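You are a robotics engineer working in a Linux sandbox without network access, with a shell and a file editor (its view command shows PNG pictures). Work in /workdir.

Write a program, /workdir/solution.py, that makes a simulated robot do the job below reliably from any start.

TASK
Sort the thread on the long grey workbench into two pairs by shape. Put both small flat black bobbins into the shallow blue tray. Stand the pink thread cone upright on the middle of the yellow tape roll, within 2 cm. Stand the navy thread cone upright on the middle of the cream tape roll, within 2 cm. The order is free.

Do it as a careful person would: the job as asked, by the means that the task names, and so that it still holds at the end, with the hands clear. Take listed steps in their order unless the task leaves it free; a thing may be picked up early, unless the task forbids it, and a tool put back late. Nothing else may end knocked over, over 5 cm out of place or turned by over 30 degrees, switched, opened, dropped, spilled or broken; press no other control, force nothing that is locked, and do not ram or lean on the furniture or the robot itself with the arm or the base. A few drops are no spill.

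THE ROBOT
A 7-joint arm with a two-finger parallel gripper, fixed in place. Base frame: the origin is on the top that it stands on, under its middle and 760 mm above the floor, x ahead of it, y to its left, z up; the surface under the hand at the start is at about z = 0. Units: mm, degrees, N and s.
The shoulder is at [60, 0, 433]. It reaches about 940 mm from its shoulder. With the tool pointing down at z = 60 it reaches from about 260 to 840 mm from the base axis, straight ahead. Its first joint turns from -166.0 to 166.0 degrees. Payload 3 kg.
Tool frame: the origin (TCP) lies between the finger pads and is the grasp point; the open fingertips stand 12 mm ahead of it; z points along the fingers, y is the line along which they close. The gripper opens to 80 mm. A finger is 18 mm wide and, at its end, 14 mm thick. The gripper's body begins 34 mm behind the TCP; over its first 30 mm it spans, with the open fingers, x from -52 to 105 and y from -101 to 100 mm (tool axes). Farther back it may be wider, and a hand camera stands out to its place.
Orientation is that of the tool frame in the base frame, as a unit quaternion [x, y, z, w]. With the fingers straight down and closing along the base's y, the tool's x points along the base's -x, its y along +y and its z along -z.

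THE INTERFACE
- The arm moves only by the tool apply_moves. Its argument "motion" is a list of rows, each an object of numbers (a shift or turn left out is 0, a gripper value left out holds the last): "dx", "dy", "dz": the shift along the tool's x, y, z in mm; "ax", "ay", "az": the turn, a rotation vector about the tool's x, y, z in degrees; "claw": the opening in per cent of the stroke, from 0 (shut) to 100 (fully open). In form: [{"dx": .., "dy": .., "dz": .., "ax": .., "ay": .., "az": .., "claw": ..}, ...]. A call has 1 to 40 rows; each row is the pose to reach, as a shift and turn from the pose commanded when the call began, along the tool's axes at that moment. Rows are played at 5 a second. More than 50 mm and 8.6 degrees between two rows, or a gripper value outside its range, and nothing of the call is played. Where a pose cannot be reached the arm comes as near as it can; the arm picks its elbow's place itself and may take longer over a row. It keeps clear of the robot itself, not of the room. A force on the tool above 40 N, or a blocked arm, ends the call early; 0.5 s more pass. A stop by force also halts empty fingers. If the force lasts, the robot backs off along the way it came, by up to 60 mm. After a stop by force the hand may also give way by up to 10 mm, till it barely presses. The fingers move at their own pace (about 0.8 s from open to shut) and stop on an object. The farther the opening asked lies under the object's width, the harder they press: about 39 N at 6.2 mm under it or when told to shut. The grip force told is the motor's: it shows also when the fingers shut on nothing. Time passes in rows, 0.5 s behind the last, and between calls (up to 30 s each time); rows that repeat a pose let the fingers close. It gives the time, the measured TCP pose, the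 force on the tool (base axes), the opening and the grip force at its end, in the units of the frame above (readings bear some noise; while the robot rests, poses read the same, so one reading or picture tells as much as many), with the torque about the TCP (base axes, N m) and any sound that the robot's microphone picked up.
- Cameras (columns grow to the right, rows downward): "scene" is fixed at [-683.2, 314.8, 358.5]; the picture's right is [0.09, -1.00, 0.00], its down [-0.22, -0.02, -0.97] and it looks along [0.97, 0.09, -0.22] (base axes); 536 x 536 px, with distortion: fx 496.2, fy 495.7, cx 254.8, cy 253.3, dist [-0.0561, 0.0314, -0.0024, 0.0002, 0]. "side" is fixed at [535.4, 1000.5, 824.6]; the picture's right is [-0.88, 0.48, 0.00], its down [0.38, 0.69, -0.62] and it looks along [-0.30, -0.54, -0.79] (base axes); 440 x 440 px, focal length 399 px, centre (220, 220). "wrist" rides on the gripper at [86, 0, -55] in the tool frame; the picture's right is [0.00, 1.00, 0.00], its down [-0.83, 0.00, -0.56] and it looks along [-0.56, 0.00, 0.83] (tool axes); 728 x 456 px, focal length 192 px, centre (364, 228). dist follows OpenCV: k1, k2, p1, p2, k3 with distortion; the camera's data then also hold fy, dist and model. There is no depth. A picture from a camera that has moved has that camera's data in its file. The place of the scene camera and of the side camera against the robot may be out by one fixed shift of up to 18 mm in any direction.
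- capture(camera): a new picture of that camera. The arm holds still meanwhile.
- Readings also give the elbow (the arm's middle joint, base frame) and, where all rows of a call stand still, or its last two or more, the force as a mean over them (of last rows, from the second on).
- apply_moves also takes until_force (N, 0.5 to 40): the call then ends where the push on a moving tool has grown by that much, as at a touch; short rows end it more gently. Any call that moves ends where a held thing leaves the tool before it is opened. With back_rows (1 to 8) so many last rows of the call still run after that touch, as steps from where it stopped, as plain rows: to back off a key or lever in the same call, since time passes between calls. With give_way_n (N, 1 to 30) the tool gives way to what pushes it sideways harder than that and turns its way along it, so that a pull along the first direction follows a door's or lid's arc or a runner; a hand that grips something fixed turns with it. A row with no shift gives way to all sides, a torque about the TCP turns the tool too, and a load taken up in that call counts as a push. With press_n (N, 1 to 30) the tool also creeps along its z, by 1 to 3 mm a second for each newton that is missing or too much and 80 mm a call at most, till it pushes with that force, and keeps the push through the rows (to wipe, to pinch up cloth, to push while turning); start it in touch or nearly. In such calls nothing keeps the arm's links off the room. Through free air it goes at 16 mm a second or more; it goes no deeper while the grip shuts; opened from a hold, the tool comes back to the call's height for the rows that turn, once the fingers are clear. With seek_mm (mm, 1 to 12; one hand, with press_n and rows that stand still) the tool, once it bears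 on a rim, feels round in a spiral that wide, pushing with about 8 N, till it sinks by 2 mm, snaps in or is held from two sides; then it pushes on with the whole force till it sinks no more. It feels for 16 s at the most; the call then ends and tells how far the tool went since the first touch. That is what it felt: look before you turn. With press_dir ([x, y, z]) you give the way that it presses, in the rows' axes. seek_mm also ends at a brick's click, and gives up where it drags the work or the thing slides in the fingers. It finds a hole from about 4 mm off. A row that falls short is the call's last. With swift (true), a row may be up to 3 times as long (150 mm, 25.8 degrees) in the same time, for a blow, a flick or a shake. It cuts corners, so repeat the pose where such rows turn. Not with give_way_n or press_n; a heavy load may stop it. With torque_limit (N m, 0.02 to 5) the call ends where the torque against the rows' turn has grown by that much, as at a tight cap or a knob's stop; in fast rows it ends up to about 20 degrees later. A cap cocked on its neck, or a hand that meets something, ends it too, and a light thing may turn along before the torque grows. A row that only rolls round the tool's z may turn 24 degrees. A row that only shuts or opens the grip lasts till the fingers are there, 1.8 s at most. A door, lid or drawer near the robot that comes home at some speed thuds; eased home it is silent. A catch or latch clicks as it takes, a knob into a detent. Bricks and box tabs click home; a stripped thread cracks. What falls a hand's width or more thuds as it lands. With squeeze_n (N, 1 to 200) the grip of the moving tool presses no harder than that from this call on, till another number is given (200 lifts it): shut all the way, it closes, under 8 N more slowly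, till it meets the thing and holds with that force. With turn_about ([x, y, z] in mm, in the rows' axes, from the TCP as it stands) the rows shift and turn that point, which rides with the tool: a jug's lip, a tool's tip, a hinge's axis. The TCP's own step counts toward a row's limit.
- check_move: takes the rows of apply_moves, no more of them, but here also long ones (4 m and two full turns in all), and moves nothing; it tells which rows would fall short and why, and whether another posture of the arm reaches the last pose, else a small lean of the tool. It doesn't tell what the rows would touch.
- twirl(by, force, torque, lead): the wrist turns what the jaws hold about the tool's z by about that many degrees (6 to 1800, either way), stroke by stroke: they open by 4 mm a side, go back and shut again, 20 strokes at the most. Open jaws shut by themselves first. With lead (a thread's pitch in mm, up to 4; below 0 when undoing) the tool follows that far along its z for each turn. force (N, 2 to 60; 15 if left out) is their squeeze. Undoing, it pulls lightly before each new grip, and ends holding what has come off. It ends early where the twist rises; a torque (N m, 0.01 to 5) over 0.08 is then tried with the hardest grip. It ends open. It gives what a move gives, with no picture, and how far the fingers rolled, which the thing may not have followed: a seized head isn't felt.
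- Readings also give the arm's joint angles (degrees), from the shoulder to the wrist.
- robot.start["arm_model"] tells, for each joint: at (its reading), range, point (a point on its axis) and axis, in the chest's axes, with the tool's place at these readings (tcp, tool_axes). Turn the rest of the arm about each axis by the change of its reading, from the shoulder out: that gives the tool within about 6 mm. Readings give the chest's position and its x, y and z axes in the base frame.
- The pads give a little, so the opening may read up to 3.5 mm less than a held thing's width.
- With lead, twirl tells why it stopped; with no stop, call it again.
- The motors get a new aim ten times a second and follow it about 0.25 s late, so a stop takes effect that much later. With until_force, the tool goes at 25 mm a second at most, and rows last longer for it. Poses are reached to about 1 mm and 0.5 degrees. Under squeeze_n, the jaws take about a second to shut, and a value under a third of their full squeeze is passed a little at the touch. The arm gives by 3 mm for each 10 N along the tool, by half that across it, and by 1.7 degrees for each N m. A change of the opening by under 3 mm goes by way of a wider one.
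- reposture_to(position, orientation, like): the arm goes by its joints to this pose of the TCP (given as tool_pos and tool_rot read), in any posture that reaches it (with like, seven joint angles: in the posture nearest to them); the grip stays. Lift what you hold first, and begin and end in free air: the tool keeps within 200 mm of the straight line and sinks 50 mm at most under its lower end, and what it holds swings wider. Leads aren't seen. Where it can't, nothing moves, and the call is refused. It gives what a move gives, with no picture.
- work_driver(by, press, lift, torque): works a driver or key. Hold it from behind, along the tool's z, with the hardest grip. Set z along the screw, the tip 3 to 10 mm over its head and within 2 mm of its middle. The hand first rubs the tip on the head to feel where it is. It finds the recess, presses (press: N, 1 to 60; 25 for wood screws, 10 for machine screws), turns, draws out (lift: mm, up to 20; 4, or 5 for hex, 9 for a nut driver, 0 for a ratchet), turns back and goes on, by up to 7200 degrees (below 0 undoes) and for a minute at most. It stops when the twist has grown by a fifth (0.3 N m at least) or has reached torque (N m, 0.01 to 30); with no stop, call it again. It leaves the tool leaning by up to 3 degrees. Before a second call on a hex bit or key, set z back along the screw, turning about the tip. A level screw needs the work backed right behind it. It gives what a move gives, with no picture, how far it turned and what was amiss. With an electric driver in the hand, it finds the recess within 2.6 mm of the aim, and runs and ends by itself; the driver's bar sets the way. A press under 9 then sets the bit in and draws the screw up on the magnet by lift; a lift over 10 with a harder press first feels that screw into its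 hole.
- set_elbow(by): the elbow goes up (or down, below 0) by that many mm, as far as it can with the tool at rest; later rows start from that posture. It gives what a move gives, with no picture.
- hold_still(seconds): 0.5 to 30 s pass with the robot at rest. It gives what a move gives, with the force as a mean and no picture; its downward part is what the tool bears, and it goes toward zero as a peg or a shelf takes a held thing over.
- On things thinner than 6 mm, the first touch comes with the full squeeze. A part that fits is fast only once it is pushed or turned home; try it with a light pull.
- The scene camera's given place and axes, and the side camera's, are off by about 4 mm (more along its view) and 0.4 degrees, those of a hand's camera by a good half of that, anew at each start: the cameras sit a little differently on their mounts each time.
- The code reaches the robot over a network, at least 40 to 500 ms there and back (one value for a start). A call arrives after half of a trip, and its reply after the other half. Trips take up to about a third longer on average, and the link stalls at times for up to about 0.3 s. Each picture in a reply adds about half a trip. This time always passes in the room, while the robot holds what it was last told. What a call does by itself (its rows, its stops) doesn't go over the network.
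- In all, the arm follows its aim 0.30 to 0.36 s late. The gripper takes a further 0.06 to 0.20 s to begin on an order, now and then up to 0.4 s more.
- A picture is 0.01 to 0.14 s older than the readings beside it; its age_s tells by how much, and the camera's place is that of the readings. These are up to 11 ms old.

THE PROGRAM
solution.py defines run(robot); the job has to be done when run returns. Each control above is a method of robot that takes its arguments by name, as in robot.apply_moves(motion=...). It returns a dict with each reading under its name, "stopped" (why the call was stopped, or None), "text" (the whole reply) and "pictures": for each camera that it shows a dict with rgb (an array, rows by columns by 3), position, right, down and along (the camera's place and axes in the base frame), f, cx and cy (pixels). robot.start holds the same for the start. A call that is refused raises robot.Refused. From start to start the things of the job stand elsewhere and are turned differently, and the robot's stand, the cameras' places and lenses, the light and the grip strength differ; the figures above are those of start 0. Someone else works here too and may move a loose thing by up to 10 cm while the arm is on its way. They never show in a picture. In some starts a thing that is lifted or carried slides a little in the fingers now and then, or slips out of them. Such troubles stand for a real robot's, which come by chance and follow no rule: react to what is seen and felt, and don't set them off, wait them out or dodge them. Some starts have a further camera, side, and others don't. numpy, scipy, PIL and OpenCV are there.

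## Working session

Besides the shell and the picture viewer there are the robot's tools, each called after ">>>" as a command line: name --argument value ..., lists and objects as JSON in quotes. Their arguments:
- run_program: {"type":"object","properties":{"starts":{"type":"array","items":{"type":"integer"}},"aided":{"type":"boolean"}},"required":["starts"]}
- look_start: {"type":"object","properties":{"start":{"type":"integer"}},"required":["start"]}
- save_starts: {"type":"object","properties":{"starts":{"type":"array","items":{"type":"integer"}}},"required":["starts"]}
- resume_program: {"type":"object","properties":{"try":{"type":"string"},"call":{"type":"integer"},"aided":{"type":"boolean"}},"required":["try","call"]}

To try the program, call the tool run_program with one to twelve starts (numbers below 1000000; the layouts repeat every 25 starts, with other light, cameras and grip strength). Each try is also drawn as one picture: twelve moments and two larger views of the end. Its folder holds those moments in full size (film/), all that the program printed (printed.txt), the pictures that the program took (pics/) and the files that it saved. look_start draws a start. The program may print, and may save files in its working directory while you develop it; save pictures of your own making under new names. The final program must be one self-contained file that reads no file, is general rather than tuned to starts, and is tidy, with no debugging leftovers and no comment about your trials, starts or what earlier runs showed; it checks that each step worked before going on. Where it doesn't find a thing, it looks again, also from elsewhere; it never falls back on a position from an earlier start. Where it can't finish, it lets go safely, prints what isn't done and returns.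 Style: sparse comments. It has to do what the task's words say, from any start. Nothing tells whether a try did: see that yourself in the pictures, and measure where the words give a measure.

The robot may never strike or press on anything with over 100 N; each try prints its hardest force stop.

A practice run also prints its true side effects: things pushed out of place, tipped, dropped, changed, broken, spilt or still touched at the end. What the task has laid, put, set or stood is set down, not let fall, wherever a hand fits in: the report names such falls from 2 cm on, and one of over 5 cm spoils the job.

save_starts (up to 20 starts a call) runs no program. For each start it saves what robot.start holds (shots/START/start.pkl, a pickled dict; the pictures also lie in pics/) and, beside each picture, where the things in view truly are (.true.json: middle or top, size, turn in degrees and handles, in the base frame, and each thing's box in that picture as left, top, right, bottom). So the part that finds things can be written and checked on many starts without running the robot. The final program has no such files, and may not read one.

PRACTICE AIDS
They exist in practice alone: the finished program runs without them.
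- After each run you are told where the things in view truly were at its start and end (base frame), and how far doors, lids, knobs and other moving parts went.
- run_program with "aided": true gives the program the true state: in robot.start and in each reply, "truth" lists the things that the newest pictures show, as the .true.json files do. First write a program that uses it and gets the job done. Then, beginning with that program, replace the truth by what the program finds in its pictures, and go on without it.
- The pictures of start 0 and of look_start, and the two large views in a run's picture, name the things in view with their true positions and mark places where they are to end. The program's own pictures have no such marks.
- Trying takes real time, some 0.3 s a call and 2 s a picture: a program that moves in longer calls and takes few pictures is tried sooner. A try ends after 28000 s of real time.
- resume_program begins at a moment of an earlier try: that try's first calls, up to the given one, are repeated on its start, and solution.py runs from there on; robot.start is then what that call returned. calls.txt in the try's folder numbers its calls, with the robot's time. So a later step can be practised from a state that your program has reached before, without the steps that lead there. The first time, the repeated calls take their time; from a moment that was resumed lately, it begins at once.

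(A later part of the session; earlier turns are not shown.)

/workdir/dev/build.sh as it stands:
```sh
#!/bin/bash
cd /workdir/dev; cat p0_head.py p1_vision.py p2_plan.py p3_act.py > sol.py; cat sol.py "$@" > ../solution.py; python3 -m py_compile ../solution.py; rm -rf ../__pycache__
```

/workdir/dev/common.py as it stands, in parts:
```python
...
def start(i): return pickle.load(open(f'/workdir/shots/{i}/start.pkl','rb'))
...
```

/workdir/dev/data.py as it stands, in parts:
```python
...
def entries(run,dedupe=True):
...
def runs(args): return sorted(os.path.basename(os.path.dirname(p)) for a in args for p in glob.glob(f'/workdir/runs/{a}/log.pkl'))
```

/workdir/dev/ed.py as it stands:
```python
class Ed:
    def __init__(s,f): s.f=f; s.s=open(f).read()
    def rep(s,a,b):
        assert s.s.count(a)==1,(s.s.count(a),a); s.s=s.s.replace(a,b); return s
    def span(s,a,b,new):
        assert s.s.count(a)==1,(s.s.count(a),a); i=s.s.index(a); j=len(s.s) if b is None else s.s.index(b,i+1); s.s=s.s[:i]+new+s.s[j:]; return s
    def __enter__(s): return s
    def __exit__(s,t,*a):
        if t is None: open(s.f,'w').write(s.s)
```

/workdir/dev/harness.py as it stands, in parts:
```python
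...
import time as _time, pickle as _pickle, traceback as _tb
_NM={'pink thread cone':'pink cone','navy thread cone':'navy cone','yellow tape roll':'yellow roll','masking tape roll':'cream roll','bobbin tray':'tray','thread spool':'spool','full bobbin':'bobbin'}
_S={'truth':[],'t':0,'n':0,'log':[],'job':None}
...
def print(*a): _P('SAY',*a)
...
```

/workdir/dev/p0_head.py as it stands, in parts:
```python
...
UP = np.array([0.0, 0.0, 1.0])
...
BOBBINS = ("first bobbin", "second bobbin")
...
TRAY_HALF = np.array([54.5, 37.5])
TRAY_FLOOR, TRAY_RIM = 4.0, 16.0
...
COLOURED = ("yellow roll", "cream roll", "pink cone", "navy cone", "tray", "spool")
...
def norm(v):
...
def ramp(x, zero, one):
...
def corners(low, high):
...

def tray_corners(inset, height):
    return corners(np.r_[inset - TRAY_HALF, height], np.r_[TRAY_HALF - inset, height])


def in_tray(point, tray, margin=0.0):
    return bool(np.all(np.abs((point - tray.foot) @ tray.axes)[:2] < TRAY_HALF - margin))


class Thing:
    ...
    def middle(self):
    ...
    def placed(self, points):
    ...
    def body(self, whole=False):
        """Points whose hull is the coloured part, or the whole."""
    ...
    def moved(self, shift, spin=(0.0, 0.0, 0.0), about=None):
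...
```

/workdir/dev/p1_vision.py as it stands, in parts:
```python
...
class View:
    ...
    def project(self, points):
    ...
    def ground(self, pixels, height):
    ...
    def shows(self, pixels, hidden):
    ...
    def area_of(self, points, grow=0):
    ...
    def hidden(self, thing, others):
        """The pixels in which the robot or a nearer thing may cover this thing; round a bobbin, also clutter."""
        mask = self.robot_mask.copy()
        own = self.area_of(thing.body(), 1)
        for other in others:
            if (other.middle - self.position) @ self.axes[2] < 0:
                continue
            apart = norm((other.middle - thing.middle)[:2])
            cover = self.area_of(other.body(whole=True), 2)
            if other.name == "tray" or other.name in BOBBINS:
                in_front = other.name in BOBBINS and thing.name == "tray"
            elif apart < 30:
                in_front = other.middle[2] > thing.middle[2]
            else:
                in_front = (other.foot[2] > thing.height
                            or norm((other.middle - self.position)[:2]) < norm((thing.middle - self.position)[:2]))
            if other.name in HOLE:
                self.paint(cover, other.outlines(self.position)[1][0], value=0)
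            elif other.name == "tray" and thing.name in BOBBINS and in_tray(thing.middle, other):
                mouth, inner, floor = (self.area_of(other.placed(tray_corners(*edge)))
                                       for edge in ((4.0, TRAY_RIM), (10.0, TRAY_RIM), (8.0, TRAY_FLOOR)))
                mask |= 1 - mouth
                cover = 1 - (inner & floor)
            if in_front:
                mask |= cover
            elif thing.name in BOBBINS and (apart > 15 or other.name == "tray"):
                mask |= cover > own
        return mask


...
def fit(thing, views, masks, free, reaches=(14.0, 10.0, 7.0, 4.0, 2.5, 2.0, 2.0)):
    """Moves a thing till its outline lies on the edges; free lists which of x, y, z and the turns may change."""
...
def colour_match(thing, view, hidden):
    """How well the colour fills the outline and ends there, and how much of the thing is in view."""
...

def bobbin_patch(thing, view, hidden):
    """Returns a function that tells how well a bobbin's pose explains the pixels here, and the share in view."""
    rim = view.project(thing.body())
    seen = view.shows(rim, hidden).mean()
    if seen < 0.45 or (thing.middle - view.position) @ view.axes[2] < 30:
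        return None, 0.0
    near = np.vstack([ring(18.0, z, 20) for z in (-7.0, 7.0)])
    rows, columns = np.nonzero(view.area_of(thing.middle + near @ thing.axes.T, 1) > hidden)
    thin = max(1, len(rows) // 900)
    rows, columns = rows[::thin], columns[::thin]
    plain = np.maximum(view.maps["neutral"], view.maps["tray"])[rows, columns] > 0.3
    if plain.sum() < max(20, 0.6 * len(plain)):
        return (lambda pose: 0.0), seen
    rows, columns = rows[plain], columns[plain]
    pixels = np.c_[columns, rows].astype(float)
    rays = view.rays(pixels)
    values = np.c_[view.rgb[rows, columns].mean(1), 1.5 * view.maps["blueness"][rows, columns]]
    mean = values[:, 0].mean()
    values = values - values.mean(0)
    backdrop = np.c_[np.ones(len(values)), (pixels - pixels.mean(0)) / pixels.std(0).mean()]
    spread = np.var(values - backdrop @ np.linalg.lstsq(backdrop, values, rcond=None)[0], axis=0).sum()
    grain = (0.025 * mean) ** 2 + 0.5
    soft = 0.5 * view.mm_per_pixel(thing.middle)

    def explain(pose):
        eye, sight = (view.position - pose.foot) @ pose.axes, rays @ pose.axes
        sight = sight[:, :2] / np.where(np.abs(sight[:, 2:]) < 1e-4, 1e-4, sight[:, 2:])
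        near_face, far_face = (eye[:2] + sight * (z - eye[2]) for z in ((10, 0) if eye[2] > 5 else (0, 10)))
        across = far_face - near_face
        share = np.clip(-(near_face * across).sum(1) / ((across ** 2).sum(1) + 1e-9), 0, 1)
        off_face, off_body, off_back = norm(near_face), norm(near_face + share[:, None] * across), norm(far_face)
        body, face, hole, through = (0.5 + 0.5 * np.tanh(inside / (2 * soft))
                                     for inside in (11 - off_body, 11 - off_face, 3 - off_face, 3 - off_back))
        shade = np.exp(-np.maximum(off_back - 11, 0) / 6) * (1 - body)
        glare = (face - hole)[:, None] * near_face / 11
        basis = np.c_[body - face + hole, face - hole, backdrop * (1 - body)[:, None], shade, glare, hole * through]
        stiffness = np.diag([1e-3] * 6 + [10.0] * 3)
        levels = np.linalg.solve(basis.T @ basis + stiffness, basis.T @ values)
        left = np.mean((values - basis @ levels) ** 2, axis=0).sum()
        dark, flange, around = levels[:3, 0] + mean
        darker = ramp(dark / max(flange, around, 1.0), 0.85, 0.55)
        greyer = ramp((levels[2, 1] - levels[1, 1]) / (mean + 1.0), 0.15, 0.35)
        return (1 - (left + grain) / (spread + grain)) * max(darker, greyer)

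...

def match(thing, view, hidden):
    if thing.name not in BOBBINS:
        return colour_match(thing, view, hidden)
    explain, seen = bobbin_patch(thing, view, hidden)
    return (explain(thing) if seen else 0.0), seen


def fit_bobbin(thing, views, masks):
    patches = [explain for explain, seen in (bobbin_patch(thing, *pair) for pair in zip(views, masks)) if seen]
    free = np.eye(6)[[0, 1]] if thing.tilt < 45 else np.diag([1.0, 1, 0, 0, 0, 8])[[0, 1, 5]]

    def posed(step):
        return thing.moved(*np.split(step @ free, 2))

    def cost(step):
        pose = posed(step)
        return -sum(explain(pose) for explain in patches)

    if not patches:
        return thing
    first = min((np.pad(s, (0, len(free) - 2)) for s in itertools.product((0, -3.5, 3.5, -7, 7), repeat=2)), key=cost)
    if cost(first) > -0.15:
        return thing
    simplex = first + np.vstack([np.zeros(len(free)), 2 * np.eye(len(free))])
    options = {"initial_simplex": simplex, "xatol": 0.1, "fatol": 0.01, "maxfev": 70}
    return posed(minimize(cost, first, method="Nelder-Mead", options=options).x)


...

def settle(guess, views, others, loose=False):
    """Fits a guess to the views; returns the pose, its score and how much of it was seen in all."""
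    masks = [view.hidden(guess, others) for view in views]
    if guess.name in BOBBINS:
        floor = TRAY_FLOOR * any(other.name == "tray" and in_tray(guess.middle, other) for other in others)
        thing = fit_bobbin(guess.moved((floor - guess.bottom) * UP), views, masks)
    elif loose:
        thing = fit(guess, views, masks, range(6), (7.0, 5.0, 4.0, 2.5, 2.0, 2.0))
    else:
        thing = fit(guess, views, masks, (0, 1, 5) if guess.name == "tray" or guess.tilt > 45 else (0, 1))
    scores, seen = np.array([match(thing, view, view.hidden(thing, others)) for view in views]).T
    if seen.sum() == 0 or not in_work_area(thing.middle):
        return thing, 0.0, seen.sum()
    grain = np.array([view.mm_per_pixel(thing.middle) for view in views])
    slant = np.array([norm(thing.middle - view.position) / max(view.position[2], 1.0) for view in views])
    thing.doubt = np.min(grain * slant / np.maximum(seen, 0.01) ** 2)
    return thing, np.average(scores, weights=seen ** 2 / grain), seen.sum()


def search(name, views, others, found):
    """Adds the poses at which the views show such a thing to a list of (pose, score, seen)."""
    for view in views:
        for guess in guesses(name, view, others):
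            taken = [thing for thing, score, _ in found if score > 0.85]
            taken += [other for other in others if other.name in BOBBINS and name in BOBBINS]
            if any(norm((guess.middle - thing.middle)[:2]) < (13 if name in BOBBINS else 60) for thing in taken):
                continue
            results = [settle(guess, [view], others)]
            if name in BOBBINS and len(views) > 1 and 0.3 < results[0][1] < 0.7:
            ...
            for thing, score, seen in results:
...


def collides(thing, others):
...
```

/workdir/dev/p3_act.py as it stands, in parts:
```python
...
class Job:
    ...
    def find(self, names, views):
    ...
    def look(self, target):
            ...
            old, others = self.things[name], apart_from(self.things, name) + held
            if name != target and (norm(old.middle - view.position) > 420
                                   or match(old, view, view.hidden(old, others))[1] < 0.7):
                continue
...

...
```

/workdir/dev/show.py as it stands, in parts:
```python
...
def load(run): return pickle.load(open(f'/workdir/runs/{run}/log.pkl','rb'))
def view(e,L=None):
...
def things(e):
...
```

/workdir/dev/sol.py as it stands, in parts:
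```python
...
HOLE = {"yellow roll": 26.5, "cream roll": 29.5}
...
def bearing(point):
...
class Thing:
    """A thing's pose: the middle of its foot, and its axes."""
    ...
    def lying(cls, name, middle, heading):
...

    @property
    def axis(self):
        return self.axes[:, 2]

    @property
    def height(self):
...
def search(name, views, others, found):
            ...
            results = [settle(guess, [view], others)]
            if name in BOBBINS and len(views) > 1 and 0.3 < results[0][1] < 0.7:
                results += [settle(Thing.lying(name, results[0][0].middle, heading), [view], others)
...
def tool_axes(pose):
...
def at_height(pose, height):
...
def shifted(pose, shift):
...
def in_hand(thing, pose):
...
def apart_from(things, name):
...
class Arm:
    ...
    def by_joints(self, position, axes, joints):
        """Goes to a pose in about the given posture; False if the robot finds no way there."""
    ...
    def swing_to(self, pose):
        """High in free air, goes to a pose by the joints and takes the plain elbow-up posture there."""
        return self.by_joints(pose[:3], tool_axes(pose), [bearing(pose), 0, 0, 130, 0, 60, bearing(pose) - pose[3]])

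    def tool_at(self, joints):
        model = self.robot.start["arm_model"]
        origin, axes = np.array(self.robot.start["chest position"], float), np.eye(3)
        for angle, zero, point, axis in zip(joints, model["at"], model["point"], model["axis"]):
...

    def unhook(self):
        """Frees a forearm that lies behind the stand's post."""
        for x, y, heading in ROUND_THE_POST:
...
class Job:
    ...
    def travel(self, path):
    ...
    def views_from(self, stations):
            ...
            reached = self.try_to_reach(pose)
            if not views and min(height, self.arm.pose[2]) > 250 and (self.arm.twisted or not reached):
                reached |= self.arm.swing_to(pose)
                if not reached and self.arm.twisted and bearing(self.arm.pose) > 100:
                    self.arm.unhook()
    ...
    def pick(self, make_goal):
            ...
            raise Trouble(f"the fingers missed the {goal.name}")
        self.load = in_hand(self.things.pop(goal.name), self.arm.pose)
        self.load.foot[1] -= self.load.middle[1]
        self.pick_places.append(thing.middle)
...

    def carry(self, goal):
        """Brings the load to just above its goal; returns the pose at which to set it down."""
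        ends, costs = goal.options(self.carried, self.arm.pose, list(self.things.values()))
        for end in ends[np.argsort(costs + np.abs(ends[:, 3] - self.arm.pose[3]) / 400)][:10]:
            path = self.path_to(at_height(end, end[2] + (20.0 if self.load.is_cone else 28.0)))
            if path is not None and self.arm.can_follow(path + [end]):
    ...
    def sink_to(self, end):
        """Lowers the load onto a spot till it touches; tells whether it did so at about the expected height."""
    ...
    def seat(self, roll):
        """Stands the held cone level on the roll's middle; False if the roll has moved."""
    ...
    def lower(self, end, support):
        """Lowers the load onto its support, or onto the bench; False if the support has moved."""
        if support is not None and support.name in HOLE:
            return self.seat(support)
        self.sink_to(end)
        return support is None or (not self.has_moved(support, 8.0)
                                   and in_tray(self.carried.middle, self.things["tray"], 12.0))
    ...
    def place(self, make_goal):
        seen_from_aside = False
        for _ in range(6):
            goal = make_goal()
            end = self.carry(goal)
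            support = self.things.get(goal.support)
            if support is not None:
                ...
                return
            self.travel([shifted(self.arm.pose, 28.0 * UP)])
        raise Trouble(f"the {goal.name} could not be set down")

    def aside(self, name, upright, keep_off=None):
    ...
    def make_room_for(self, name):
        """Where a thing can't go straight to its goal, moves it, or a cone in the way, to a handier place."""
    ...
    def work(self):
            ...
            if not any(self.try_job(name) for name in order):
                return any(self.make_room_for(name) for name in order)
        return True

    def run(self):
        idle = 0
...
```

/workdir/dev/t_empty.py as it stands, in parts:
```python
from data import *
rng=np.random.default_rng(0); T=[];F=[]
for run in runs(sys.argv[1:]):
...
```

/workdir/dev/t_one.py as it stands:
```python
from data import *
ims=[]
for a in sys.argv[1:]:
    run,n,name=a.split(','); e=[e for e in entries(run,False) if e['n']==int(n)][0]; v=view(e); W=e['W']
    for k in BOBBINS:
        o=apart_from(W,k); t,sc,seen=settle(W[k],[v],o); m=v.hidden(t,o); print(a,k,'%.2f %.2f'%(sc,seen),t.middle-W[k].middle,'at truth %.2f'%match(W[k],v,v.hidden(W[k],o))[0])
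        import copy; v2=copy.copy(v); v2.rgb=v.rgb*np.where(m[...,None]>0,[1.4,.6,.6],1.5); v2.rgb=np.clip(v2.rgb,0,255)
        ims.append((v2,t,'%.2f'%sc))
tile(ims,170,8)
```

View /workdir/pics/z.png

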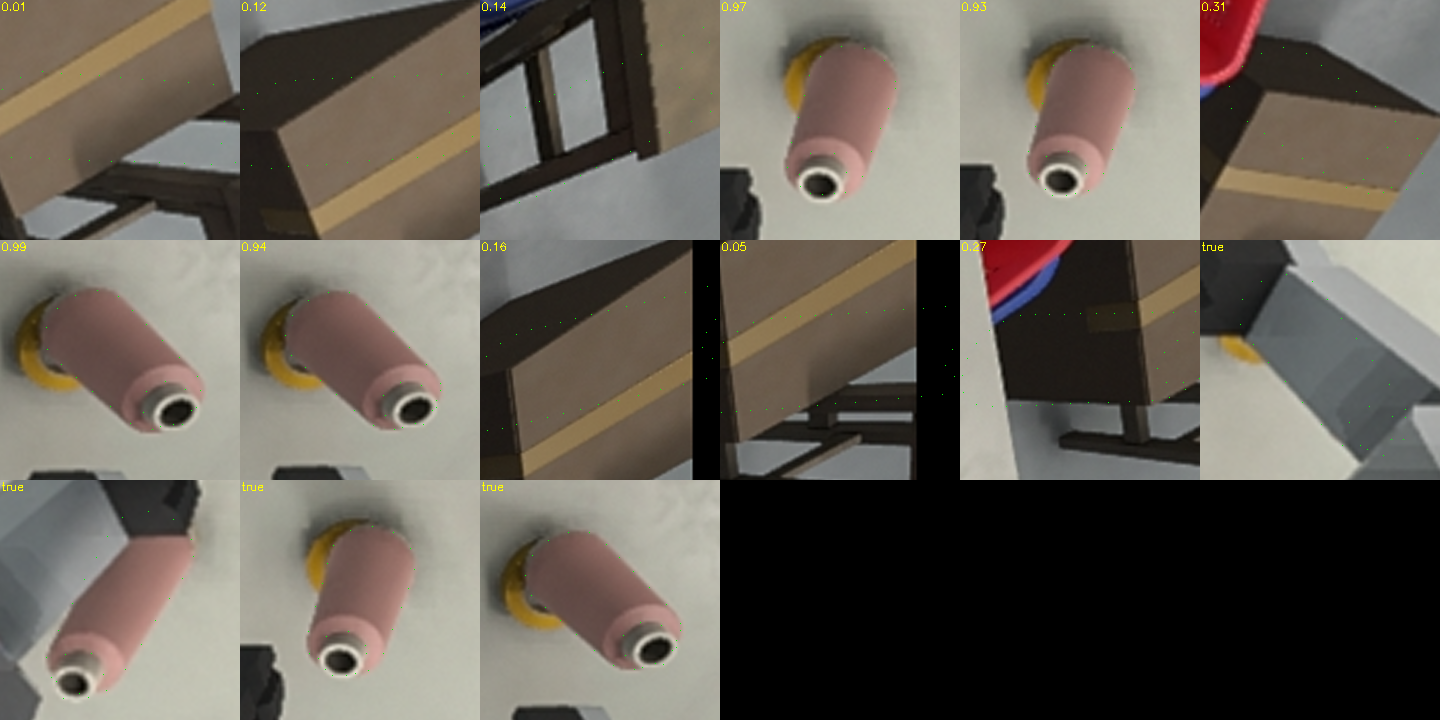

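```bash
cd /workdir/dev && cat t_survey.py t_fp.py t_fp2.py; grep -n "hidden(" p*.py t_*.py | cut -c1-170; python3 - <<'E'
import pickle
s=pickle.load(open('/workdir/shots/0/start.pkl','rb')); print(s['arm_model'])
E
```

```text
import time
from data import *
class R: start=None
for run in runs(sys.argv[1:]):
    E=[e for e in entries(run,False) if e['cam']=='wrist'][:4]
    if len(E)<4: continue
    V=[view(e) for e in E]; W=E[-1]['W']
    j=Job.__new__(Job); j.things={}; j.mount=0
    t0=time.time(); j.find(COLOURED+BOBBINS,V[:2]); m=j.missing(); j.find(COLOURED+BOBBINS,V)
    s=''
    for n in COLOURED+BOBBINS:
        t=j.things.get(n)
        if t is None: s+=' %s MISSING'%n[:3]; continue
        d=min(norm(t.foot-W[k].foot) for k in (BOBBINS if n in BOBBINS else [n]))
        s+=' %s %.1f%s'%(n[:3],d,' TILT%.0f'%t.tilt if t.tilt>.1 else '')
    print(run,'%.0fs'%(time.time()-t0),s,m)
from data import *
out=[]
for run in runs(sys.argv[2:]):
    E=[e for e in entries(run,False) if e['cam']=='wrist']
    G=[list(g) for k,g in itertools.groupby(E,key=lambda e:'views_from' in e['stack']) if k]
    for g in G[:2]:
        g=g[:4]; V=[view(e) for e in g]; W=g[-1]['W']
        if any(getattr(t,'true_tilt',0)>20 for t in W.values()): continue
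        for n in COLOURED[:-1]+BOBBINS:
            o=apart_from(W,n); f=[settle(W[n],V,o)]
            if n!=BOBBINS[1]:
                f2=[]; search(n,V,o+([W[n]] if n in BOBBINS else []),f2)
                for x in sorted(f2,key=lambda x:-x[1]):
                    if x[1]>.5 and all(norm(x[0].middle-y[0].middle)>12 for y in f): f.append(x)
            for i,(t,sc,seen) in enumerate(f):
                ms=np.array([match(t,v,v.hidden(t,o)) for v in V])
                out.append((run,g[0]['n'],n,i==0,t.middle,t.tilt,sc,seen,ms,min(x.distance(t.middle) for x in o),norm(t.middle-W[n].middle)))
pickle.dump(out,open(sys.argv[1],'wb'))
from data import *
O=pickle.load(open('/tmp/a.pkl','rb'))+pickle.load(open('/tmp/b.pkl','rb'))
def p(x): print(' ',x[0],x[1],x[2][:4],x[4].round().astype(int),'t%.0f sc %.2f'%(x[5],x[6]),' '.join('%.2f/%.1f'%tuple(m) for m in x[8]),'d %.0f off %.0f'%x[9:11])
for key in ('bobbin','navy','pink','yellow','cream','tray'):
    print(key,'TRUE'); [p(x) for x in sorted([x for x in O if key in x[2] and x[3]],key=lambda x:x[6])[:6 if key=='bobbin' else 2]]
    print(key,'FALSE'); [p(x) for x in sorted([x for x in O if key in x[2] and not x[3]],key=lambda x:-x[6])[:24 if key=='bobbin' else 4]]
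p1_vision.py:107:    def hidden(self, thing, others):
p1_vision.py:364:    masks = [view.hidden(guess, others) for view in views]
p1_vision.py:372:    scores, seen = np.array([match(thing, view, view.hidden(thing, others)) for view in views]).T
p1_vision.py:438:    seen = max(match(old, view, view.hidden(old, others))[1] for view in views)
p3_act.py:242:                                   or match(old, view, view.hidden(old, others))[1] < 0.7):
t_col.py:14:            m=cv2.erode((m>v.hidden(t,apart_from(e['W'],n))).astype(np.uint8),np.ones((5,5))); c=col[m>0]; C[n].append(c[::max(1,len(c)//150)])
t_dbg.py:9:        ms=[match(t,v,v.hidden(t,o)) for v in V]
t_fp.py:16:                ms=np.array([match(t,v,v.hidden(t,o)) for v in V])
t_one.py:6:        o=apart_from(W,k); t,sc,seen=settle(W[k],[v],o); m=v.hidden(t,o); print(a,k,'%.2f %.2f'%(sc,seen),t.middle-W[k].middle,'at truth %.2f'%match(W[k],v,v.h
t_score.py:12:            o=apart_from(e['W'],n); s0=match(t,v,v.hidden(t,o))[1]
t_tile.py:12:            m=v.hidden(t,oth)
{'at': [50.33, -48.68, 71.63, 157.95, 56.76, 58.45, 75.03], 'range': [[-164.0, 164.0], [-99.0, 99.0], [-164.0, 164.0], [6.0, 174.0], [-164.0, 164.0], [-33.0, 179.0], [-209.0, 119.0]], 'point': [[60.0, 0.0, 0.0], [60.0, 0.0, 0.0], [-91.5, -182.7, 208.7], [-140.8, -119.5, 228.2], [-116.8, 237.4, 65.9], [-116.8, 237.4, 65.9], [-94.1, 322.4, -41.1]], 'axis': [[0.0, 0.0, 1.0], [-0.7697, 0.6384, 0.0], [-0.4794, -0.578, 0.6603], [-0.6427, -0.2811, -0.7127], [0.22, 0.8233, -0.5232], [-0.9661, 0.2583, 0.0002], [-0.0002, 0.0001, -1.0]], 'slides': [False, False, False, False, False, False, False], 'tcp': [-94.2, 322.4, -141.1], 'tool_axes': [[-1.0, 0.0, 0.0002], [0.0, 1.0, 0.0001], [-0.0002, 0.0001, -1.0]]}
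```

```bash
cd /workdir/dev && export OMP_NUM_THREADS=1 && python3 - <<'E'
from ed import Ed
with Ed('p1_vision.py') as e:
    e.span('''            elif other.name == "tray" and thing.name in BOBBINS and in_tray''','''            if in_front:''','''            elif other.name == "tray" and thing.name in BOBBINS and in_tray(thing.middle, other, -6.0):
                cover[:] = 0
                if thing.middle[2] < TRAY_RIM:
                    mouth = corners(np.r_[4 - TRAY_HALF, TRAY_RIM], np.r_[TRAY_HALF - 4, TRAY_RIM])
                    mask |= 1 - self.area_of(other.placed(mouth))
''')
    e.rep('''def bobbin_patch(thing, view, hidden):
    """Returns a function that tells how well a bobbin's pose explains the pixels here, and the share in view."""
    rim = view.project(thing.body())
    seen = view.shows(rim, hidden).mean()
''','''def backdrop_basis(thing, view, pixels, others):
    """Smooth shading, and stripes along the tray's walls, that can stand for what lies behind a bobbin."""
    columns = [np.ones(len(pixels)), *((pixels - pixels.mean(0)) / pixels.std(0).mean()).T]
    for tray in others:
        if tray.name == "tray" and in_tray(thing.middle, tray, -6.0):
            beyond = np.abs((view.ground(pixels, TRAY_RIM) - tray.foot) @ tray.axes)[:, :2] - TRAY_HALF
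            out, wall = np.minimum(beyond.max(1), 12.0), beyond.argmax(1)
            columns += [ramp(np.abs(out - knot), 2.0, 0.0) * (wall == k) for k in (0, 1) for knot in range(-14, 13, 2)]
    return np.stack([column for column in columns if column.any()], 1)


def bobbin_patch(thing, view, others):
    """Returns a function that tells how well a bobbin's pose explains the pixels here, and the share in view."""
    hidden = view.hidden(thing, others)
    seen = view.shows(view.project(thing.body()), hidden).mean()
''')
    e.rep('''    mean = values[:, 0].mean()
''','''    faces = (0.0, 10.0)
    if thing.tilt > 45:
        # On its edge, a bobbin shows its black thread between glinting flanges.
        values[:, 0], faces = np.minimum(values[:, 0], np.percentile(values[:, 0], 70)), (1.3, 8.7)
    mean = values[:, 0].mean()
''')
    e.rep('''    backdrop = np.c_[np.ones(len(values)), (pixels - pixels.mean(0)) / pixels.std(0).mean()]
''','''    backdrop = backdrop_basis(thing, view, pixels, others)
''')
    e.rep("for z in ((10, 0) if eye[2] > 5 else (0, 10)))","for z in (faces[::-1] if eye[2] > 5 else faces))")
    e.rep('''        basis = np.c_[body - face + hole, face - hole, backdrop * (1 - body)[:, None], shade, glare, hole * through]
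        stiffness = np.diag([1e-3] * 6 + [10.0] * 3)
''','''        basis = np.c_[body - face + hole, face - hole, backdrop * (1 - body)[:, None], shade, glare, hole * through]
        stiffness = np.diag([1e-3] * (basis.shape[1] - 3) + [10.0] * 3)
''')
    e.rep('''        dark, flange, around = levels[:3, 0] + mean
        darker = ramp(dark / max(flange, around, 1.0), 0.85, 0.55)
        greyer = ramp((levels[2, 1] - levels[1, 1]) / (mean + 1.0), 0.15, 0.35)
''','''        dark, flange, around = levels[0], levels[1], (1 - body) @ backdrop @ levels[2:-4] / ((1 - body).sum() + 1e-6)
        darker = ramp((dark[0] + mean) / max(flange[0] + mean, around[0] + mean, 1.0), 0.85, 0.55)
        greyer = ramp((around[1] - flange[1]) / (mean + 1.0), 0.15, 0.35)
''')
    e.span('def match(thing, view, hidden):','    free = np.eye(6)','''def match(thing, view, others):
    if thing.name not in BOBBINS:
        return colour_match(thing, view, view.hidden(thing, others))
    explain, seen = bobbin_patch(thing, view, others)
    return (explain(thing) if seen else 0.0), seen


def fit_bobbin(thing, views, others):
    patches = [explain for explain, seen in (bobbin_patch(thing, view, others) for view in views) if seen]
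''')
    e.span('    masks = [view.hidden(guess, others) for view in views]','    if seen.sum() == 0','''    if guess.name in BOBBINS:
        thing = fit_bobbin(guess.moved((floor_under(guess, others) - guess.bottom) * UP), views, others)
    else:
        masks = [view.hidden(guess, others) for view in views]
        if loose:
            thing = fit(guess, views, masks, range(6), (7.0, 5.0, 4.0, 2.5, 2.0, 2.0))
        else:
            thing = fit(guess, views, masks, (0, 1, 5) if guess.name == "tray" or guess.tilt > 45 else (0, 1))
    scores, seen = np.array([match(thing, view, others) for view in views]).T
''')
    e.rep('''def settle(guess''','''def floor_under(bobbin, others):
    for tray in others:
        if tray.name == "tray" and in_tray(bobbin.middle, tray, -5.0):
            return TRAY_FLOOR if in_tray(bobbin.middle, tray, 10.0 if bobbin.tilt < 45 else 0.0) else TRAY_RIM
    return 0.0


def settle(guess''')
    e.rep("match(old, view, view.hidden(old, others))","match(old, view, others)")
    e.rep("for thing, score, _ in found if score > 0.85]","for thing, score, _ in found if score > 0.85 and not collides(thing, others)]")
with Ed('p0_head.py') as e:
    e.span("def tray_corners","def in_tray","")
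with Ed('p3_act.py') as e:
    e.rep("""            if name != target and (norm(old.middle - view.position) > 420
                                   or match(old, view, view.hidden(old, others))[1] < 0.7):""","""            if name != target and (norm(old.middle - view.position) > 420 or match(old, view, others)[1] < 0.7):""")
E
sed -i 's/match(t,v,v.hidden(t,o))/match(t,v,o)/' t_dbg.py t_fp.py t_score.py; sed -i 's/match(W\[k\],v,v.hidden(W\[k\],o))/match(W[k],v,o)/' t_one.py
./build.sh harness.py
cat > t_odd2.py <<'E'
from data import *
import time
for run in runs(sys.argv[1:]):
    E=[e for e in entries(run,False) if e['cam']=='wrist']
    G=[list(g) for k,g in itertools.groupby(E,key=lambda e:'views_from' in e['stack']) if k]; done=[]
    for g in G:
        B={tuple(t['centre']):t.get('tilt',0) for e in g[:4] for t in e['truth'] if t['name']=='full bobbin'}
        if not any(10<t<170 or c[2]>12 for c,t in B.items()) or set(B) in done: continue
        done.append(set(B)); print(run,g[0]['n'],B)
        for gg in [g[:4],g[4:6]]:
            if not gg: continue
            V=[view(e) for e in gg]; j=Job.__new__(Job); j.mount=0; j.things={n:t for n,t in things(gg[0]).items() if n not in BOBBINS}
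            t0=time.time(); j.find(COLOURED+BOBBINS if len(gg)>2 else BOBBINS,V); s='   %.0fs'%(time.time()-t0)
            for n in BOBBINS:
                t=j.things.get(n)
                s+=' | MISSING' if t is None else ' | %s t%.0f e%.1f '%(t.middle.round(),t.tilt,min(norm(t.middle-c) for c in B))+' '.join('%.2f/%.1f'%match(t,v,apart_from(j.things,n)) for v in V)
            print(s)
E
(python3 t_empty.py '018*' '019*' > /tmp/e.txt &) ; python3 t_odd2.py '022*'; cat /tmp/e.txt
```

```text
022_start47 43 {(672.0, 63.0, 5.0): 0, (413.0, -74.0, 10.0): 90}
   14s | [672.  62.   5.] t0 e0.6 0.85/1.0 0.81/1.0 0.87/1.0 0.77/1.0 | [412. -77.   5.] t0 e6.0 0.75/1.0 0.76/1.0 0.00/0.0 0.00/0.0
022_start47 78 {(672.0, 63.0, 5.0): 0, (569.0, -211.0, 14.0): 90}
   18s | [672.  63.   5.] t0 e0.3 0.82/1.0 0.76/1.0 0.88/1.0 0.81/1.0 | [ 570. -210.   15.] t90 e1.4 0.69/1.0 0.60/1.0 0.00/0.0 0.72/1.0
   10s | [670.  64.   5.] t0 e1.8 0.76/1.0 0.64/1.0 | [ 569. -209.   15.] t90 e2.3 0.66/1.0 0.71/1.0
022_start47 203 {(631.0, -127.0, 5.0): 180, (569.0, -211.0, 14.0): 90}
   22s | [ 632. -128.    5.] t0 e1.0 0.87/1.0 0.89/0.9 0.92/1.0 0.82/1.0 | [ 570. -211.   15.] t90 e1.5 0.66/1.0 0.70/1.0 0.73/1.0 0.70/1.0
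   8s | [ 629. -127.    5.] t0 e2.4 0.70/1.0 0.78/1.0 | [ 568. -211.   15.] t90 e1.5 0.63/1.0 0.72/1.0
022_start47 274 {(567.0, -193.0, 14.0): 90, (569.0, -211.0, 14.0): 90}
   23s | MISSING | MISSING
   6s | MISSING | MISSING
022_start48 137 {(620.0, 416.0, 5.0): 0, (657.0, 95.0, 14.0): 90}
   17s | [621. 418.   5.] t0 e2.5 0.70/1.0 0.77/1.0 0.78/1.0 0.80/1.0 | [655.  97.  15.] t90 e3.1 0.66/1.0 0.74/1.0 0.84/1.0 0.69/1.0
022_start48 168 {(687.0, 121.0, 9.0): 0, (657.0, 95.0, 14.0): 90}
   22s | [685. 123.   9.] t0 e2.8 0.00/0.0 0.00/0.0 0.84/1.0 0.78/1.0 | [656.  97.  15.] t90 e2.2 0.55/0.8 0.74/0.6 0.82/1.0 0.62/1.0
022_start49 127 {(521.0, 220.0, 15.0): 38, (504.0, 219.0, 9.0): 0}
   22s | MISSING | MISSING
   11s | [505. 220.   9.] t0 e1.6 0.64/1.0 0.70/1.0 | MISSING
022_start53 45 {(321.0, -11.0, 5.0): 0, (530.0, 199.0, 21.0): 0}
   18s | [321. -10.   5.] t0 e0.8 0.84/1.0 0.84/1.0 0.00/0.0 0.00/0.0 | [530. 200.  21.] t0 e0.8 0.75/1.0 0.75/1.0 0.76/1.0 0.00/0.0
   7s | [529. 199.  21.] t0 e0.9 0.77/1.0 0.88/1.0 | [319. -12.   5.] t0 e1.8 0.00/0.0 0.85/1.0
022_start53 103 {(490.0, 228.0, 9.0): 0, (530.0, 199.0, 21.0): 0}
   17s | [490. 229.   9.] t0 e1.2 0.88/1.0 0.89/1.0 0.87/1.0 0.00/0.0 | [530. 200.  21.] t0 e0.8 0.63/1.0 0.77/1.0 0.78/1.0 0.00/0.0
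   6s | [489. 229.   9.] t0 e1.7 0.88/1.0 0.89/1.0 | [529. 199.  21.] t0 e0.7 0.80/1.0 0.90/1.0
022_start58 35 {(452.0, -43.0, 21.0): 0, (280.0, 206.0, 5.0): 0}
   15s | [281. 206.   5.] t0 e1.0 0.87/1.0 0.74/1.0 0.00/0.0 0.00/0.0 | [453. -43.  21.] t0 e1.3 0.68/1.0 0.58/1.0 0.00/0.0 0.66/0.9
   6s | [279. 204.   5.] t0 e2.4 0.76/1.0 0.93/1.0 | [452. -45.  21.] t0 e2.0 0.00/0.0 0.81/1.0
313 ['0.42 36 146', '0.43 24 119', '0.52 45 86', '0.61 21 112', '0.61 3 73', '0.62 24 101', '0.62 45 84', '0.65 79 64']
145 ['0.60 39 75', '0.00 79 58', '0.00 79 41', '0.00 79 36', '0.00 79 20', '0.00 79 18', '0.00 79 14', '0.00 79 11']
```

```bash
cd /workdir/dev && export OMP_NUM_THREADS=1 && sed -i 's/if seen>.5: T.append((sc,run\[9:\],e\[.n.\]))/if seen>.5: T.append((sc,run[9:],e["n"])); I+=[(v,t,"T%.2f"%sc)]*int(sc<.63)/; s/if seen>.5: F.append((sc,run\[9:\],e\[.n.\]))/if seen>.5: F.append((sc,run[9:],e["n"])); I+=[(v,t,"F%.2f z%.0f"%(sc,t.middle[2]))]*int(sc>.2)/; s/T=\[\];F=\[\]/T=[];F=[];I=[]/' t_empty.py && echo "tile(I,180,8)" >> t_empty.py && (python3 t_fp.py /tmp/a.pkl '018*' &) ; python3 t_empty.py '018*' '019*' '020*'; python3 t_fp.py /tmp/b.pkl '019*'; sleep 5; python3 t_fp2.py | head -32
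```

```text
398 ['0.42 36 146', '0.43 24 119', '0.52 45 86', '0.61 21 112', '0.61 3 73', '0.62 24 101', '0.62 45 84', '0.63 28 65']
185 ['0.60 39 75', '0.00 79 58', '0.00 79 41', '0.00 79 36', '0.00 79 20', '0.00 79 18', '0.00 79 14', '0.00 79 11']
bobbin TRUE
  018_start21 5 seco [839  44   5] t0 sc 0.66 0.68/1.0 0.60/1.0 0.62/1.0 0.74/1.0 d 82 off 3
  019_start31 109 seco [412 501   9] t0 sc 0.68 0.56/0.6 0.64/0.8 0.67/1.0 0.74/1.0 d 17 off 1
  019_start31 109 firs [384 501   9] t0 sc 0.69 0.65/1.0 0.64/1.0 0.73/1.0 0.73/1.0 d 16 off 1
  018_start21 109 seco [ 428 -287    9] t0 sc 0.69 0.62/1.0 0.60/1.0 0.00/0.0 0.80/1.0 d 15 off 2
  019_start31 5 firs [131 722   5] t0 sc 0.72 0.78/1.0 0.80/1.0 0.60/1.0 0.70/1.0 d 133 off 2
  019_start35 5 seco [463 587   5] t0 sc 0.72 0.67/1.0 0.75/1.0 0.71/1.0 0.76/1.0 d 184 off 3
bobbin FALSE
  018_start30 35 firs [754 480   5] t0 sc 0.91 0.92/1.0 0.00/0.0 0.90/1.0 0.92/1.0 d -5 off 362
  018_start18 76 firs [ 617 -495    5] t0 sc 0.89 0.92/1.0 0.90/1.0 0.85/1.0 0.89/1.0 d -5 off 410
  018_start18 5 firs [ 617 -495    5] t0 sc 0.88 0.91/1.0 0.89/1.0 0.84/1.0 0.88/1.0 d -5 off 728
  018_start3 5 firs [484 172   5] t0 sc 0.88 0.92/1.0 0.85/1.0 0.85/1.0 0.89/1.0 d -5 off 245
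  019_start33 5 firs [580  19   5] t0 sc 0.87 0.82/1.0 0.91/1.0 0.89/1.0 0.87/1.0 d -5 off 353
  019_start34 5 firs [600 322   5] t0 sc 0.86 0.00/0.0 0.94/0.5 0.89/1.0 0.81/1.0 d -5 off 94
  018_start23 116 firs [646 273   5] t0 sc 0.86 0.87/1.0 0.89/1.0 0.89/1.0 0.79/1.0 d -5 off 193
  019_start37 5 firs [440  10   5] t0 sc 0.85 0.80/1.0 0.89/1.0 0.00/0.0 0.00/0.0 d -5 off 348
  019_start35 104 firs [478 181   9] t0 sc 0.84 0.74/1.0 0.71/1.0 0.00/0.0 0.69/1.0 d -5 off 31
  019_start79 112 firs [553 -36   9] t0 sc 0.83 0.71/1.0 0.72/1.0 0.75/1.0 0.69/0.6 d -5 off 28
  018_start23 5 firs [620 417   5] t0 sc 0.82 0.00/0.0 0.93/0.6 0.74/1.0 0.86/1.0 d -5 off 280
  018_start3 115 firs [510 249   9] t0 sc 0.82 0.65/1.0 0.71/1.0 0.68/1.0 0.70/1.0 d -5 off 28
  018_start2 124 firs [442 410   9] t0 sc 0.81 0.69/1.0 0.71/1.0 0.76/1.0 0.71/1.0 d -5 off 28
  019_start31 5 firs [264 497   5] t0 sc 0.81 0.00/0.0 0.00/0.0 0.00/0.0 0.81/0.5 d 4 off 263
  019_start37 93 firs [469 282   9] t0 sc 0.81 0.75/1.0 0.70/1.0 0.67/1.0 0.00/0.0 d -5 off 30
  018_start3 5 firs [  73 -302    5] t0 sc 0.81 0.81/0.5 0.00/0.0 0.00/0.0 0.00/0.0 d 564 off 382
  019_start26 5 firs [571 362   5] t0 sc 0.81 0.86/1.0 0.77/1.0 0.85/1.0 0.75/1.0 d -5 off 317
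  019_start39 115 firs [392 280   9] t0 sc 0.79 0.72/1.0 0.65/1.0 0.62/1.0 0.00/0.0 d -5 off 28
  018_start30 5 firs [535 486   5] t0 sc 0.79 0.00/0.0 0.00/0.0 0.79/0.5 0.00/0.0 d 4 off 341
  018_start19 135 firs [487 618   9] t0 sc 0.78 0.62/1.0 0.67/1.0 0.71/1.0 0.60/1.0 d -5 off 28
  019_start34 106 firs [741 176   9] t0 sc 0.78 0.00/0.0 0.00/0.0 0.63/1.0 0.63/1.0 d -5 off 29
  018_start24 122 firs [459 919  11] t90 sc 0.74 0.00/0.0 0.00/0.0 0.00/0.0 0.74/0.7 d 443 off 699
  019_start35 5 firs [463 587   5] t0 sc 0.72 0.66/1.0 0.76/1.0 0.72/1.0 0.75/1.0 d -5 off 204
  018_start22 143 firs [966 362  11] t90 sc 0.71 0.00/0.0 0.00/0.0 0.00/0.0 0.71/0.8 d 410 off 692
```

View /workdir/pics/z.png

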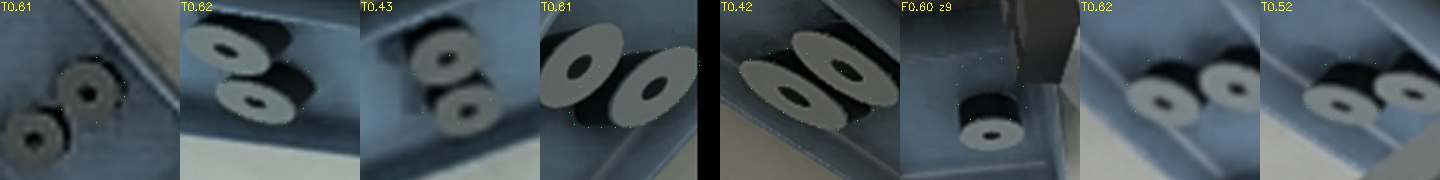

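```bash
cd /workdir/dev && export OMP_NUM_THREADS=1 && sed -i 's/if key in x\[2\] and not x\[3\]\]/if key in x[2] and not x[3] and x[9]>0 and x[7]>0.8]/' t_fp2.py && python3 t_fp2.py | sed -n '8,22p;33,80p'
```

```text
bobbin FALSE
  018_start22 143 firs [966 362  11] t90 sc 0.71 0.00/0.0 0.00/0.0 0.00/0.0 0.71/0.8 d 410 off 692
  018_start24 122 firs [433 886  11] t90 sc 0.71 0.00/0.0 0.00/0.0 0.00/0.0 0.71/0.8 d 427 off 669
  019_start79 5 firs [ 633 -227    5] t0 sc 0.70 0.64/1.0 0.64/1.0 0.79/1.0 0.00/0.0 d 4 off 373
  018_start19 5 firs [571 303   5] t0 sc 0.69 0.00/0.0 0.63/1.0 0.80/0.6 0.69/1.0 d 6 off 348
  018_start21 109 firs [372 275  11] t90 sc 0.68 0.00/0.0 0.68/1.0 0.00/0.0 0.00/0.0 d 460 off 589
  018_start2 5 firs [ 549 -390   11] t90 sc 0.68 0.68/1.0 0.00/0.0 0.00/0.0 0.00/0.0 d 584 off 481
  019_start40 5 firs [ 264 -216    5] t0 sc 0.68 0.68/1.0 0.00/0.0 0.00/0.0 0.00/0.0 d 411 off 360
  018_start30 35 firs [471 402   5] t0 sc 0.66 0.00/0.0 0.00/0.0 0.66/1.0 0.00/0.0 d 6 off 111
  018_start2 124 firs [ 436 -248   11] t90 sc 0.66 0.66/1.0 0.00/0.0 0.00/0.0 0.00/0.0 d 416 off 681
  018_start18 5 firs [-118 -255   11] t90 sc 0.66 0.66/1.0 0.00/0.0 0.00/0.0 0.00/0.0 d 470 off 505
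  019_start45 105 firs [519 764  11] t90 sc 0.65 0.00/0.0 0.00/0.0 0.65/1.0 0.00/0.0 d 428 off 642
  019_start32 5 firs [ 380 -605    5] t0 sc 0.65 0.65/0.8 0.00/0.0 0.00/0.0 0.00/0.0 d 682 off 1014
  019_start32 109 firs [ 363 -336   11] t90 sc 0.65 0.65/1.0 0.00/0.0 0.00/0.0 0.00/0.0 d 482 off 523
  019_start39 115 firs [ 427 -265   11] t90 sc 0.65 0.65/1.0 0.00/0.0 0.00/0.0 0.00/0.0 d 473 off 530
navy TRUE
  019_start45 105 navy [429   8 102] t0 sc 0.68 0.57/1.0 0.79/1.0 0.00/0.0 0.00/0.0 d 57 off 0
  018_start24 5 navy [302 285  58] t0 sc 0.72 0.70/1.0 0.62/1.0 0.75/1.0 0.78/1.0 d 123 off 1
navy FALSE
  019_start79 5 navy [898 -26  24] t95 sc 0.76 0.00/0.0 0.76/0.6 0.83/1.0 0.70/1.0 d 150 off 35
  019_start37 93 navy [939  52  24] t95 sc 0.73 0.79/0.1 0.72/1.0 0.71/1.0 0.74/1.0 d 242 off 48
  018_start3 5 navy [960  -6  24] t95 sc 0.72 0.00/0.0 0.71/1.0 0.77/1.0 0.69/1.0 d 315 off 48
  018_start22 143 navy [ 156 -219   58] t0 sc 0.72 0.75/1.0 0.68/0.8 0.00/0.0 0.00/0.0 d 13 off 48
pink TRUE
  018_start2 124 pink [308 187  71] t0 sc 0.88 0.87/1.0 0.88/1.0 0.00/0.0 0.00/0.0 d 57 off 0
  019_start32 109 pink [346 353  71] t0 sc 0.89 0.89/1.0 0.88/1.0 0.94/0.4 0.95/0.1 d 57 off 2
pink FALSE
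  018_start22 143 pink [939 -81  58] t0 sc 0.92 0.89/1.0 0.61/0.1 0.94/1.0 0.95/1.0 d 44 off 16
  019_start33 109 pink [832 -87  58] t0 sc 0.92 0.00/0.0 0.00/0.0 0.94/1.0 0.90/1.0 d 44 off 14
  019_start79 112 pink [357 122  58] t0 sc 0.92 0.91/1.0 0.93/1.0 0.00/0.0 0.00/0.0 d 44 off 14
  019_start34 106 pink [764 433  58] t0 sc 0.91 0.89/1.0 0.76/0.2 0.91/1.0 0.94/1.0 d 44 off 14
yellow TRUE
  018_start18 76 yell [377 -18   7] t0 sc 0.49 0.49/0.1 0.39/0.0 0.00/0.0 0.00/0.0 d 6 off 3
  019_start35 104 yell [737 487   7] t0 sc 0.57 0.55/0.1 0.41/0.2 0.62/0.2 0.70/0.2 d 6 off 1
yellow FALSE
  018_start3 5 yell [ 619 -816    7] t0 sc 0.67 0.76/1.0 0.00/0.0 0.00/0.0 0.00/0.4 d 846 off 1225
cream TRUE
  019_start26 5 crea [666 428  22] t0 sc 0.86 0.87/1.0 0.86/0.9 0.86/1.0 0.86/1.0 d 106 off 1
  019_start45 105 crea [430   6  22] t0 sc 0.86 0.63/0.1 0.94/0.3 0.00/0.0 0.78/0.0 d 21 off 2
cream FALSE
tray TRUE
  019_start32 109 tray [470 191   8] t0 sc 0.84 0.86/0.8 0.78/0.8 0.00/0.0 0.86/0.8 d 1 off 1
  019_start32 5 tray [468 190   8] t0 sc 0.85 0.93/1.0 0.85/1.0 0.63/0.6 0.91/1.0 d 88 off 1
tray FALSE
```

```bash
cd /workdir/dev && export OMP_NUM_THREADS=1 && python3 - <<'E'
from ed import Ed
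with Ed('p1_vision.py') as e:
    e.rep("0.3 < results[0][1] < 0.7:","0.3 < results[0][1] < 0.78:")
with Ed('p3_act.py') as e:
    e.rep('''    @property
    def twisted(self):
        return abs(self.joints[2]) > 40 or abs(self.joints[4]) > 60
''','''    @property
    def twist(self):
        """How far the upper arm or the forearm is rolled out of the plain posture."""
        return max(1.5 * abs(self.joints[2]), abs(self.joints[4]))
''')
    e.rep('''    def unhook(self):
''','''    def lift_by_joints(self, height):
        """Raises the hand by the shoulder and the elbow alone, which also works with the wrist at its limits."""
        aim, (upper, wrist) = at_height(self.pose[:3], height), np.split(np.array(self.joints, float), [4])

        def cost(angles):
            return norm(self.tool_at(np.r_[angles, wrist])[0] - aim) ** 2 + norm(angles - upper) ** 2

        joints = np.r_[minimize(cost, upper, bounds=self.robot.start["arm_model"]["range"][:4]).x, wrist]
        self.by_joints(*self.tool_at(joints), joints)

    def unhook(self):
''')
    e.rep('''        """High in free air, goes to a pose by the joints and takes the plain elbow-up posture there."""
        return self.by_joints(pose[:3], tool_axes(pose), [bearing(pose), 0, 0, 130, 0, 60, bearing(pose) - pose[3]])
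''','''        """High in free air, goes to a pose by the joints and takes the plain elbow-up posture there."""
        if self.pose[2] < 250:
            self.lift_by_joints(300.0)
        posture = [bearing(pose), 0, 0, 130, 0, 60, bearing(pose) - pose[3]]
        return self.pose[2] >= 250 and self.by_joints(pose[:3], tool_axes(pose), posture)
''')
    e.rep("if not views and min(height, self.arm.pose[2]) > 250 and (self.arm.twisted or not reached):","if not views and (self.arm.twist > 60 or not reached):")
    e.rep("if not reached and self.arm.twisted and","if not reached and self.arm.twist > 60 and")
    e.rep('''        self.load = in_hand(self.things.pop(goal.name), self.arm.pose)
''','''        del self.things[goal.name]
        if self.arm.gap < 14.0:
            thing = Thing.lying(goal.name, thing.middle, self.arm.pose[3] + 90.0)
        self.load = in_hand(thing, self.arm.pose)
''')
    e.rep('''                return any(self.make_room_for(name) for name in order)
''','''                return any(self.make_room_for(name) for name in order)
            if self.arm.twist > 90:
                break
''')
    e.rep('''    def carry(self, goal):
''','''    def carry(self, goal, blocked):
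''')
    e.rep('''        for end in ends[np.argsort(costs + np.abs(ends[:, 3] - self.arm.pose[3]) / 400)][:10]:
''','''        costs += np.abs(ends[:, 3] - self.arm.pose[3]) / 400
        for spot in blocked:
            costs += 20.0 * ramp(norm(ends[:, :2] - spot), 30.0, 0.0)
        for end in ends[np.argsort(costs)][:10]:
''')
    e.rep('''        """Lowers the load onto its support, or onto the bench; False if the support has moved."""
        if support is not None and support.name in HOLE:
            return self.seat(support)
        self.sink_to(end)
''','''        """Lowers the load onto its support or the bench; False if the support has moved or the spot is taken."""
        if support is not None and support.name in HOLE:
            return self.seat(support)
        self.sink_to(end)
        if self.arm.pose[2] > end[2] + (20.0 if self.load.is_cone else 8.0):
            return False
''')
    e.rep('''        seen_from_aside = False
        for _ in range(6):
            goal = make_goal()
            end = self.carry(goal)
''','''        seen_from_aside, blocked = False, []
        for _ in range(6):
            goal = make_goal()
            end = self.carry(goal, blocked)
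''')
    e.rep('''                return
            self.travel([shifted(self.arm.pose, 28.0 * UP)])
''','''                return
            blocked.append(end[:2])
            self.travel([shifted(self.arm.pose, 28.0 * UP)])
''')
E
./build.sh harness.py; grep -n twisted sol.py; awk 'length>120' sol.py; grep -ho 'approach.*\|carry.*' /workdir/runs/01[89]*/out.txt /workdir/runs/020*/out.txt | python3 -c "
import sys,re
v=sorted(max(1.5*abs(j[2]),abs(j[4])) for j in [list(map(int,re.findall(r'-?\d+',l[l.rfind('['):]))) for l in sys.stdin]); print(len(v),v[-25:])"
```

```text
262 [62, 63, 64.5, 66, 73, 75.0, 75, 78.0, 90.0, 97.5, 163.5, 168.0, 180.0, 180.0, 192.0, 193.5, 195.0, 198.0, 199.5, 201.0, 202.5, 204.0, 207.0, 208.5, 213.0]
```

>>> resume_program --try "022_start58" --call 218 --aided true

```text
start 58: the program crashed; ended at 528 s after 57 calls; force stops 0; side effects: bobbin full is still touched; picture: runs/023_start58/film.png
truly, at the start (base frame, mm): full bobbin middle [580.0, 20.0, 5.0], turned 116.0 degrees; bobbin tray top [399.0, -54.0, 2.0], turned -139.0 degrees; full bobbin middle [280.0, 206.0, 5.0], turned -82.0 degrees; pink thread cone middle [785.0, 138.0, 55.0], turned 40.0 degrees; yellow tape roll middle [826.0, -85.0, 7.0], turned -6.0 degrees; navy thread cone middle [249.0, 296.0, 55.0], turned 91.0 degrees; masking tape roll middle [494.0, 82.0, 23.0], turned -63.0 degrees; bobbin tray middle [399.0, -54.0, 8.0], turned -139.0 degrees; thread spool middle [500.0, 274.0, 22.0], turned 180.0 degrees
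truly, at the end (base frame, mm): full bobbin middle [452.0, -43.0, 21.0], turned 74.0 degrees; bobbin tray top [399.0, -54.0, 2.0], turned -139.0 degrees; full bobbin middle [391.0, -42.0, 37.0], turned 150.0 degrees; pink thread cone middle [694.0, 130.0, 55.0], turned -7.0 degrees; yellow tape roll middle [826.0, -85.0, 7.0], turned -6.0 degrees; navy thread cone middle [249.0, 296.0, 55.0], turned 86.0 degrees; masking tape roll middle [494.0, 82.0, 23.0], turned -63.0 degrees; bobbin tray middle [399.0, -54.0, 8.0], turned -139.0 degrees; thread spool middle [500.0, 274.0, 22.0], turned 180.0 degrees
Traceback (most recent call last):
  File "solution.py", line 1585, in run
    _run(r)
    ~~~~^^^
  File "solution.py", line 1510, in run
    job.run()
    ~~~~~~~^^
  File "solution.py", line 1499, in run
    if not self.ready_jobs() or not self.work():
                                    ~~~~~~~~~^^
  File "solution.py", line 1486, in work
    if not any(self.try_job(name) for name in order):
           ~~~^^^^^^^^^^^^^^^^^^^^^^^^^^^^^^^^^^^^^^
  File "solution.py", line 1486, in <genexpr>
    if not any(self.try_job(name) for name in order):
               ~~~~~~~~~~~~^^^^^^
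  File "solution.py", line 1476, in try_job
    if not self.transfer(lambda: Goal.final(name, self.things)):
           ~~~~~~~~~~~~~^^^^^^^^^^^^^^^^^^^^^^^^^^^^^^^^^^^^^^^
  File "solution.py", line 1426, in transfer
    self.place(make_goal)
    ~~~~~~~~~~^^^^^^^^^^^
  File "solution.py", line 1393, in place
    end = self.carry(goal, blocked)
  File "solution.py", line 1558, in w
    r=f(s,*a,**k); after(s,r,*a); return r
                   ~~~~~^^^^^^^^
TypeError: <lambda>() takes 3 positional arguments but 4 were given
```

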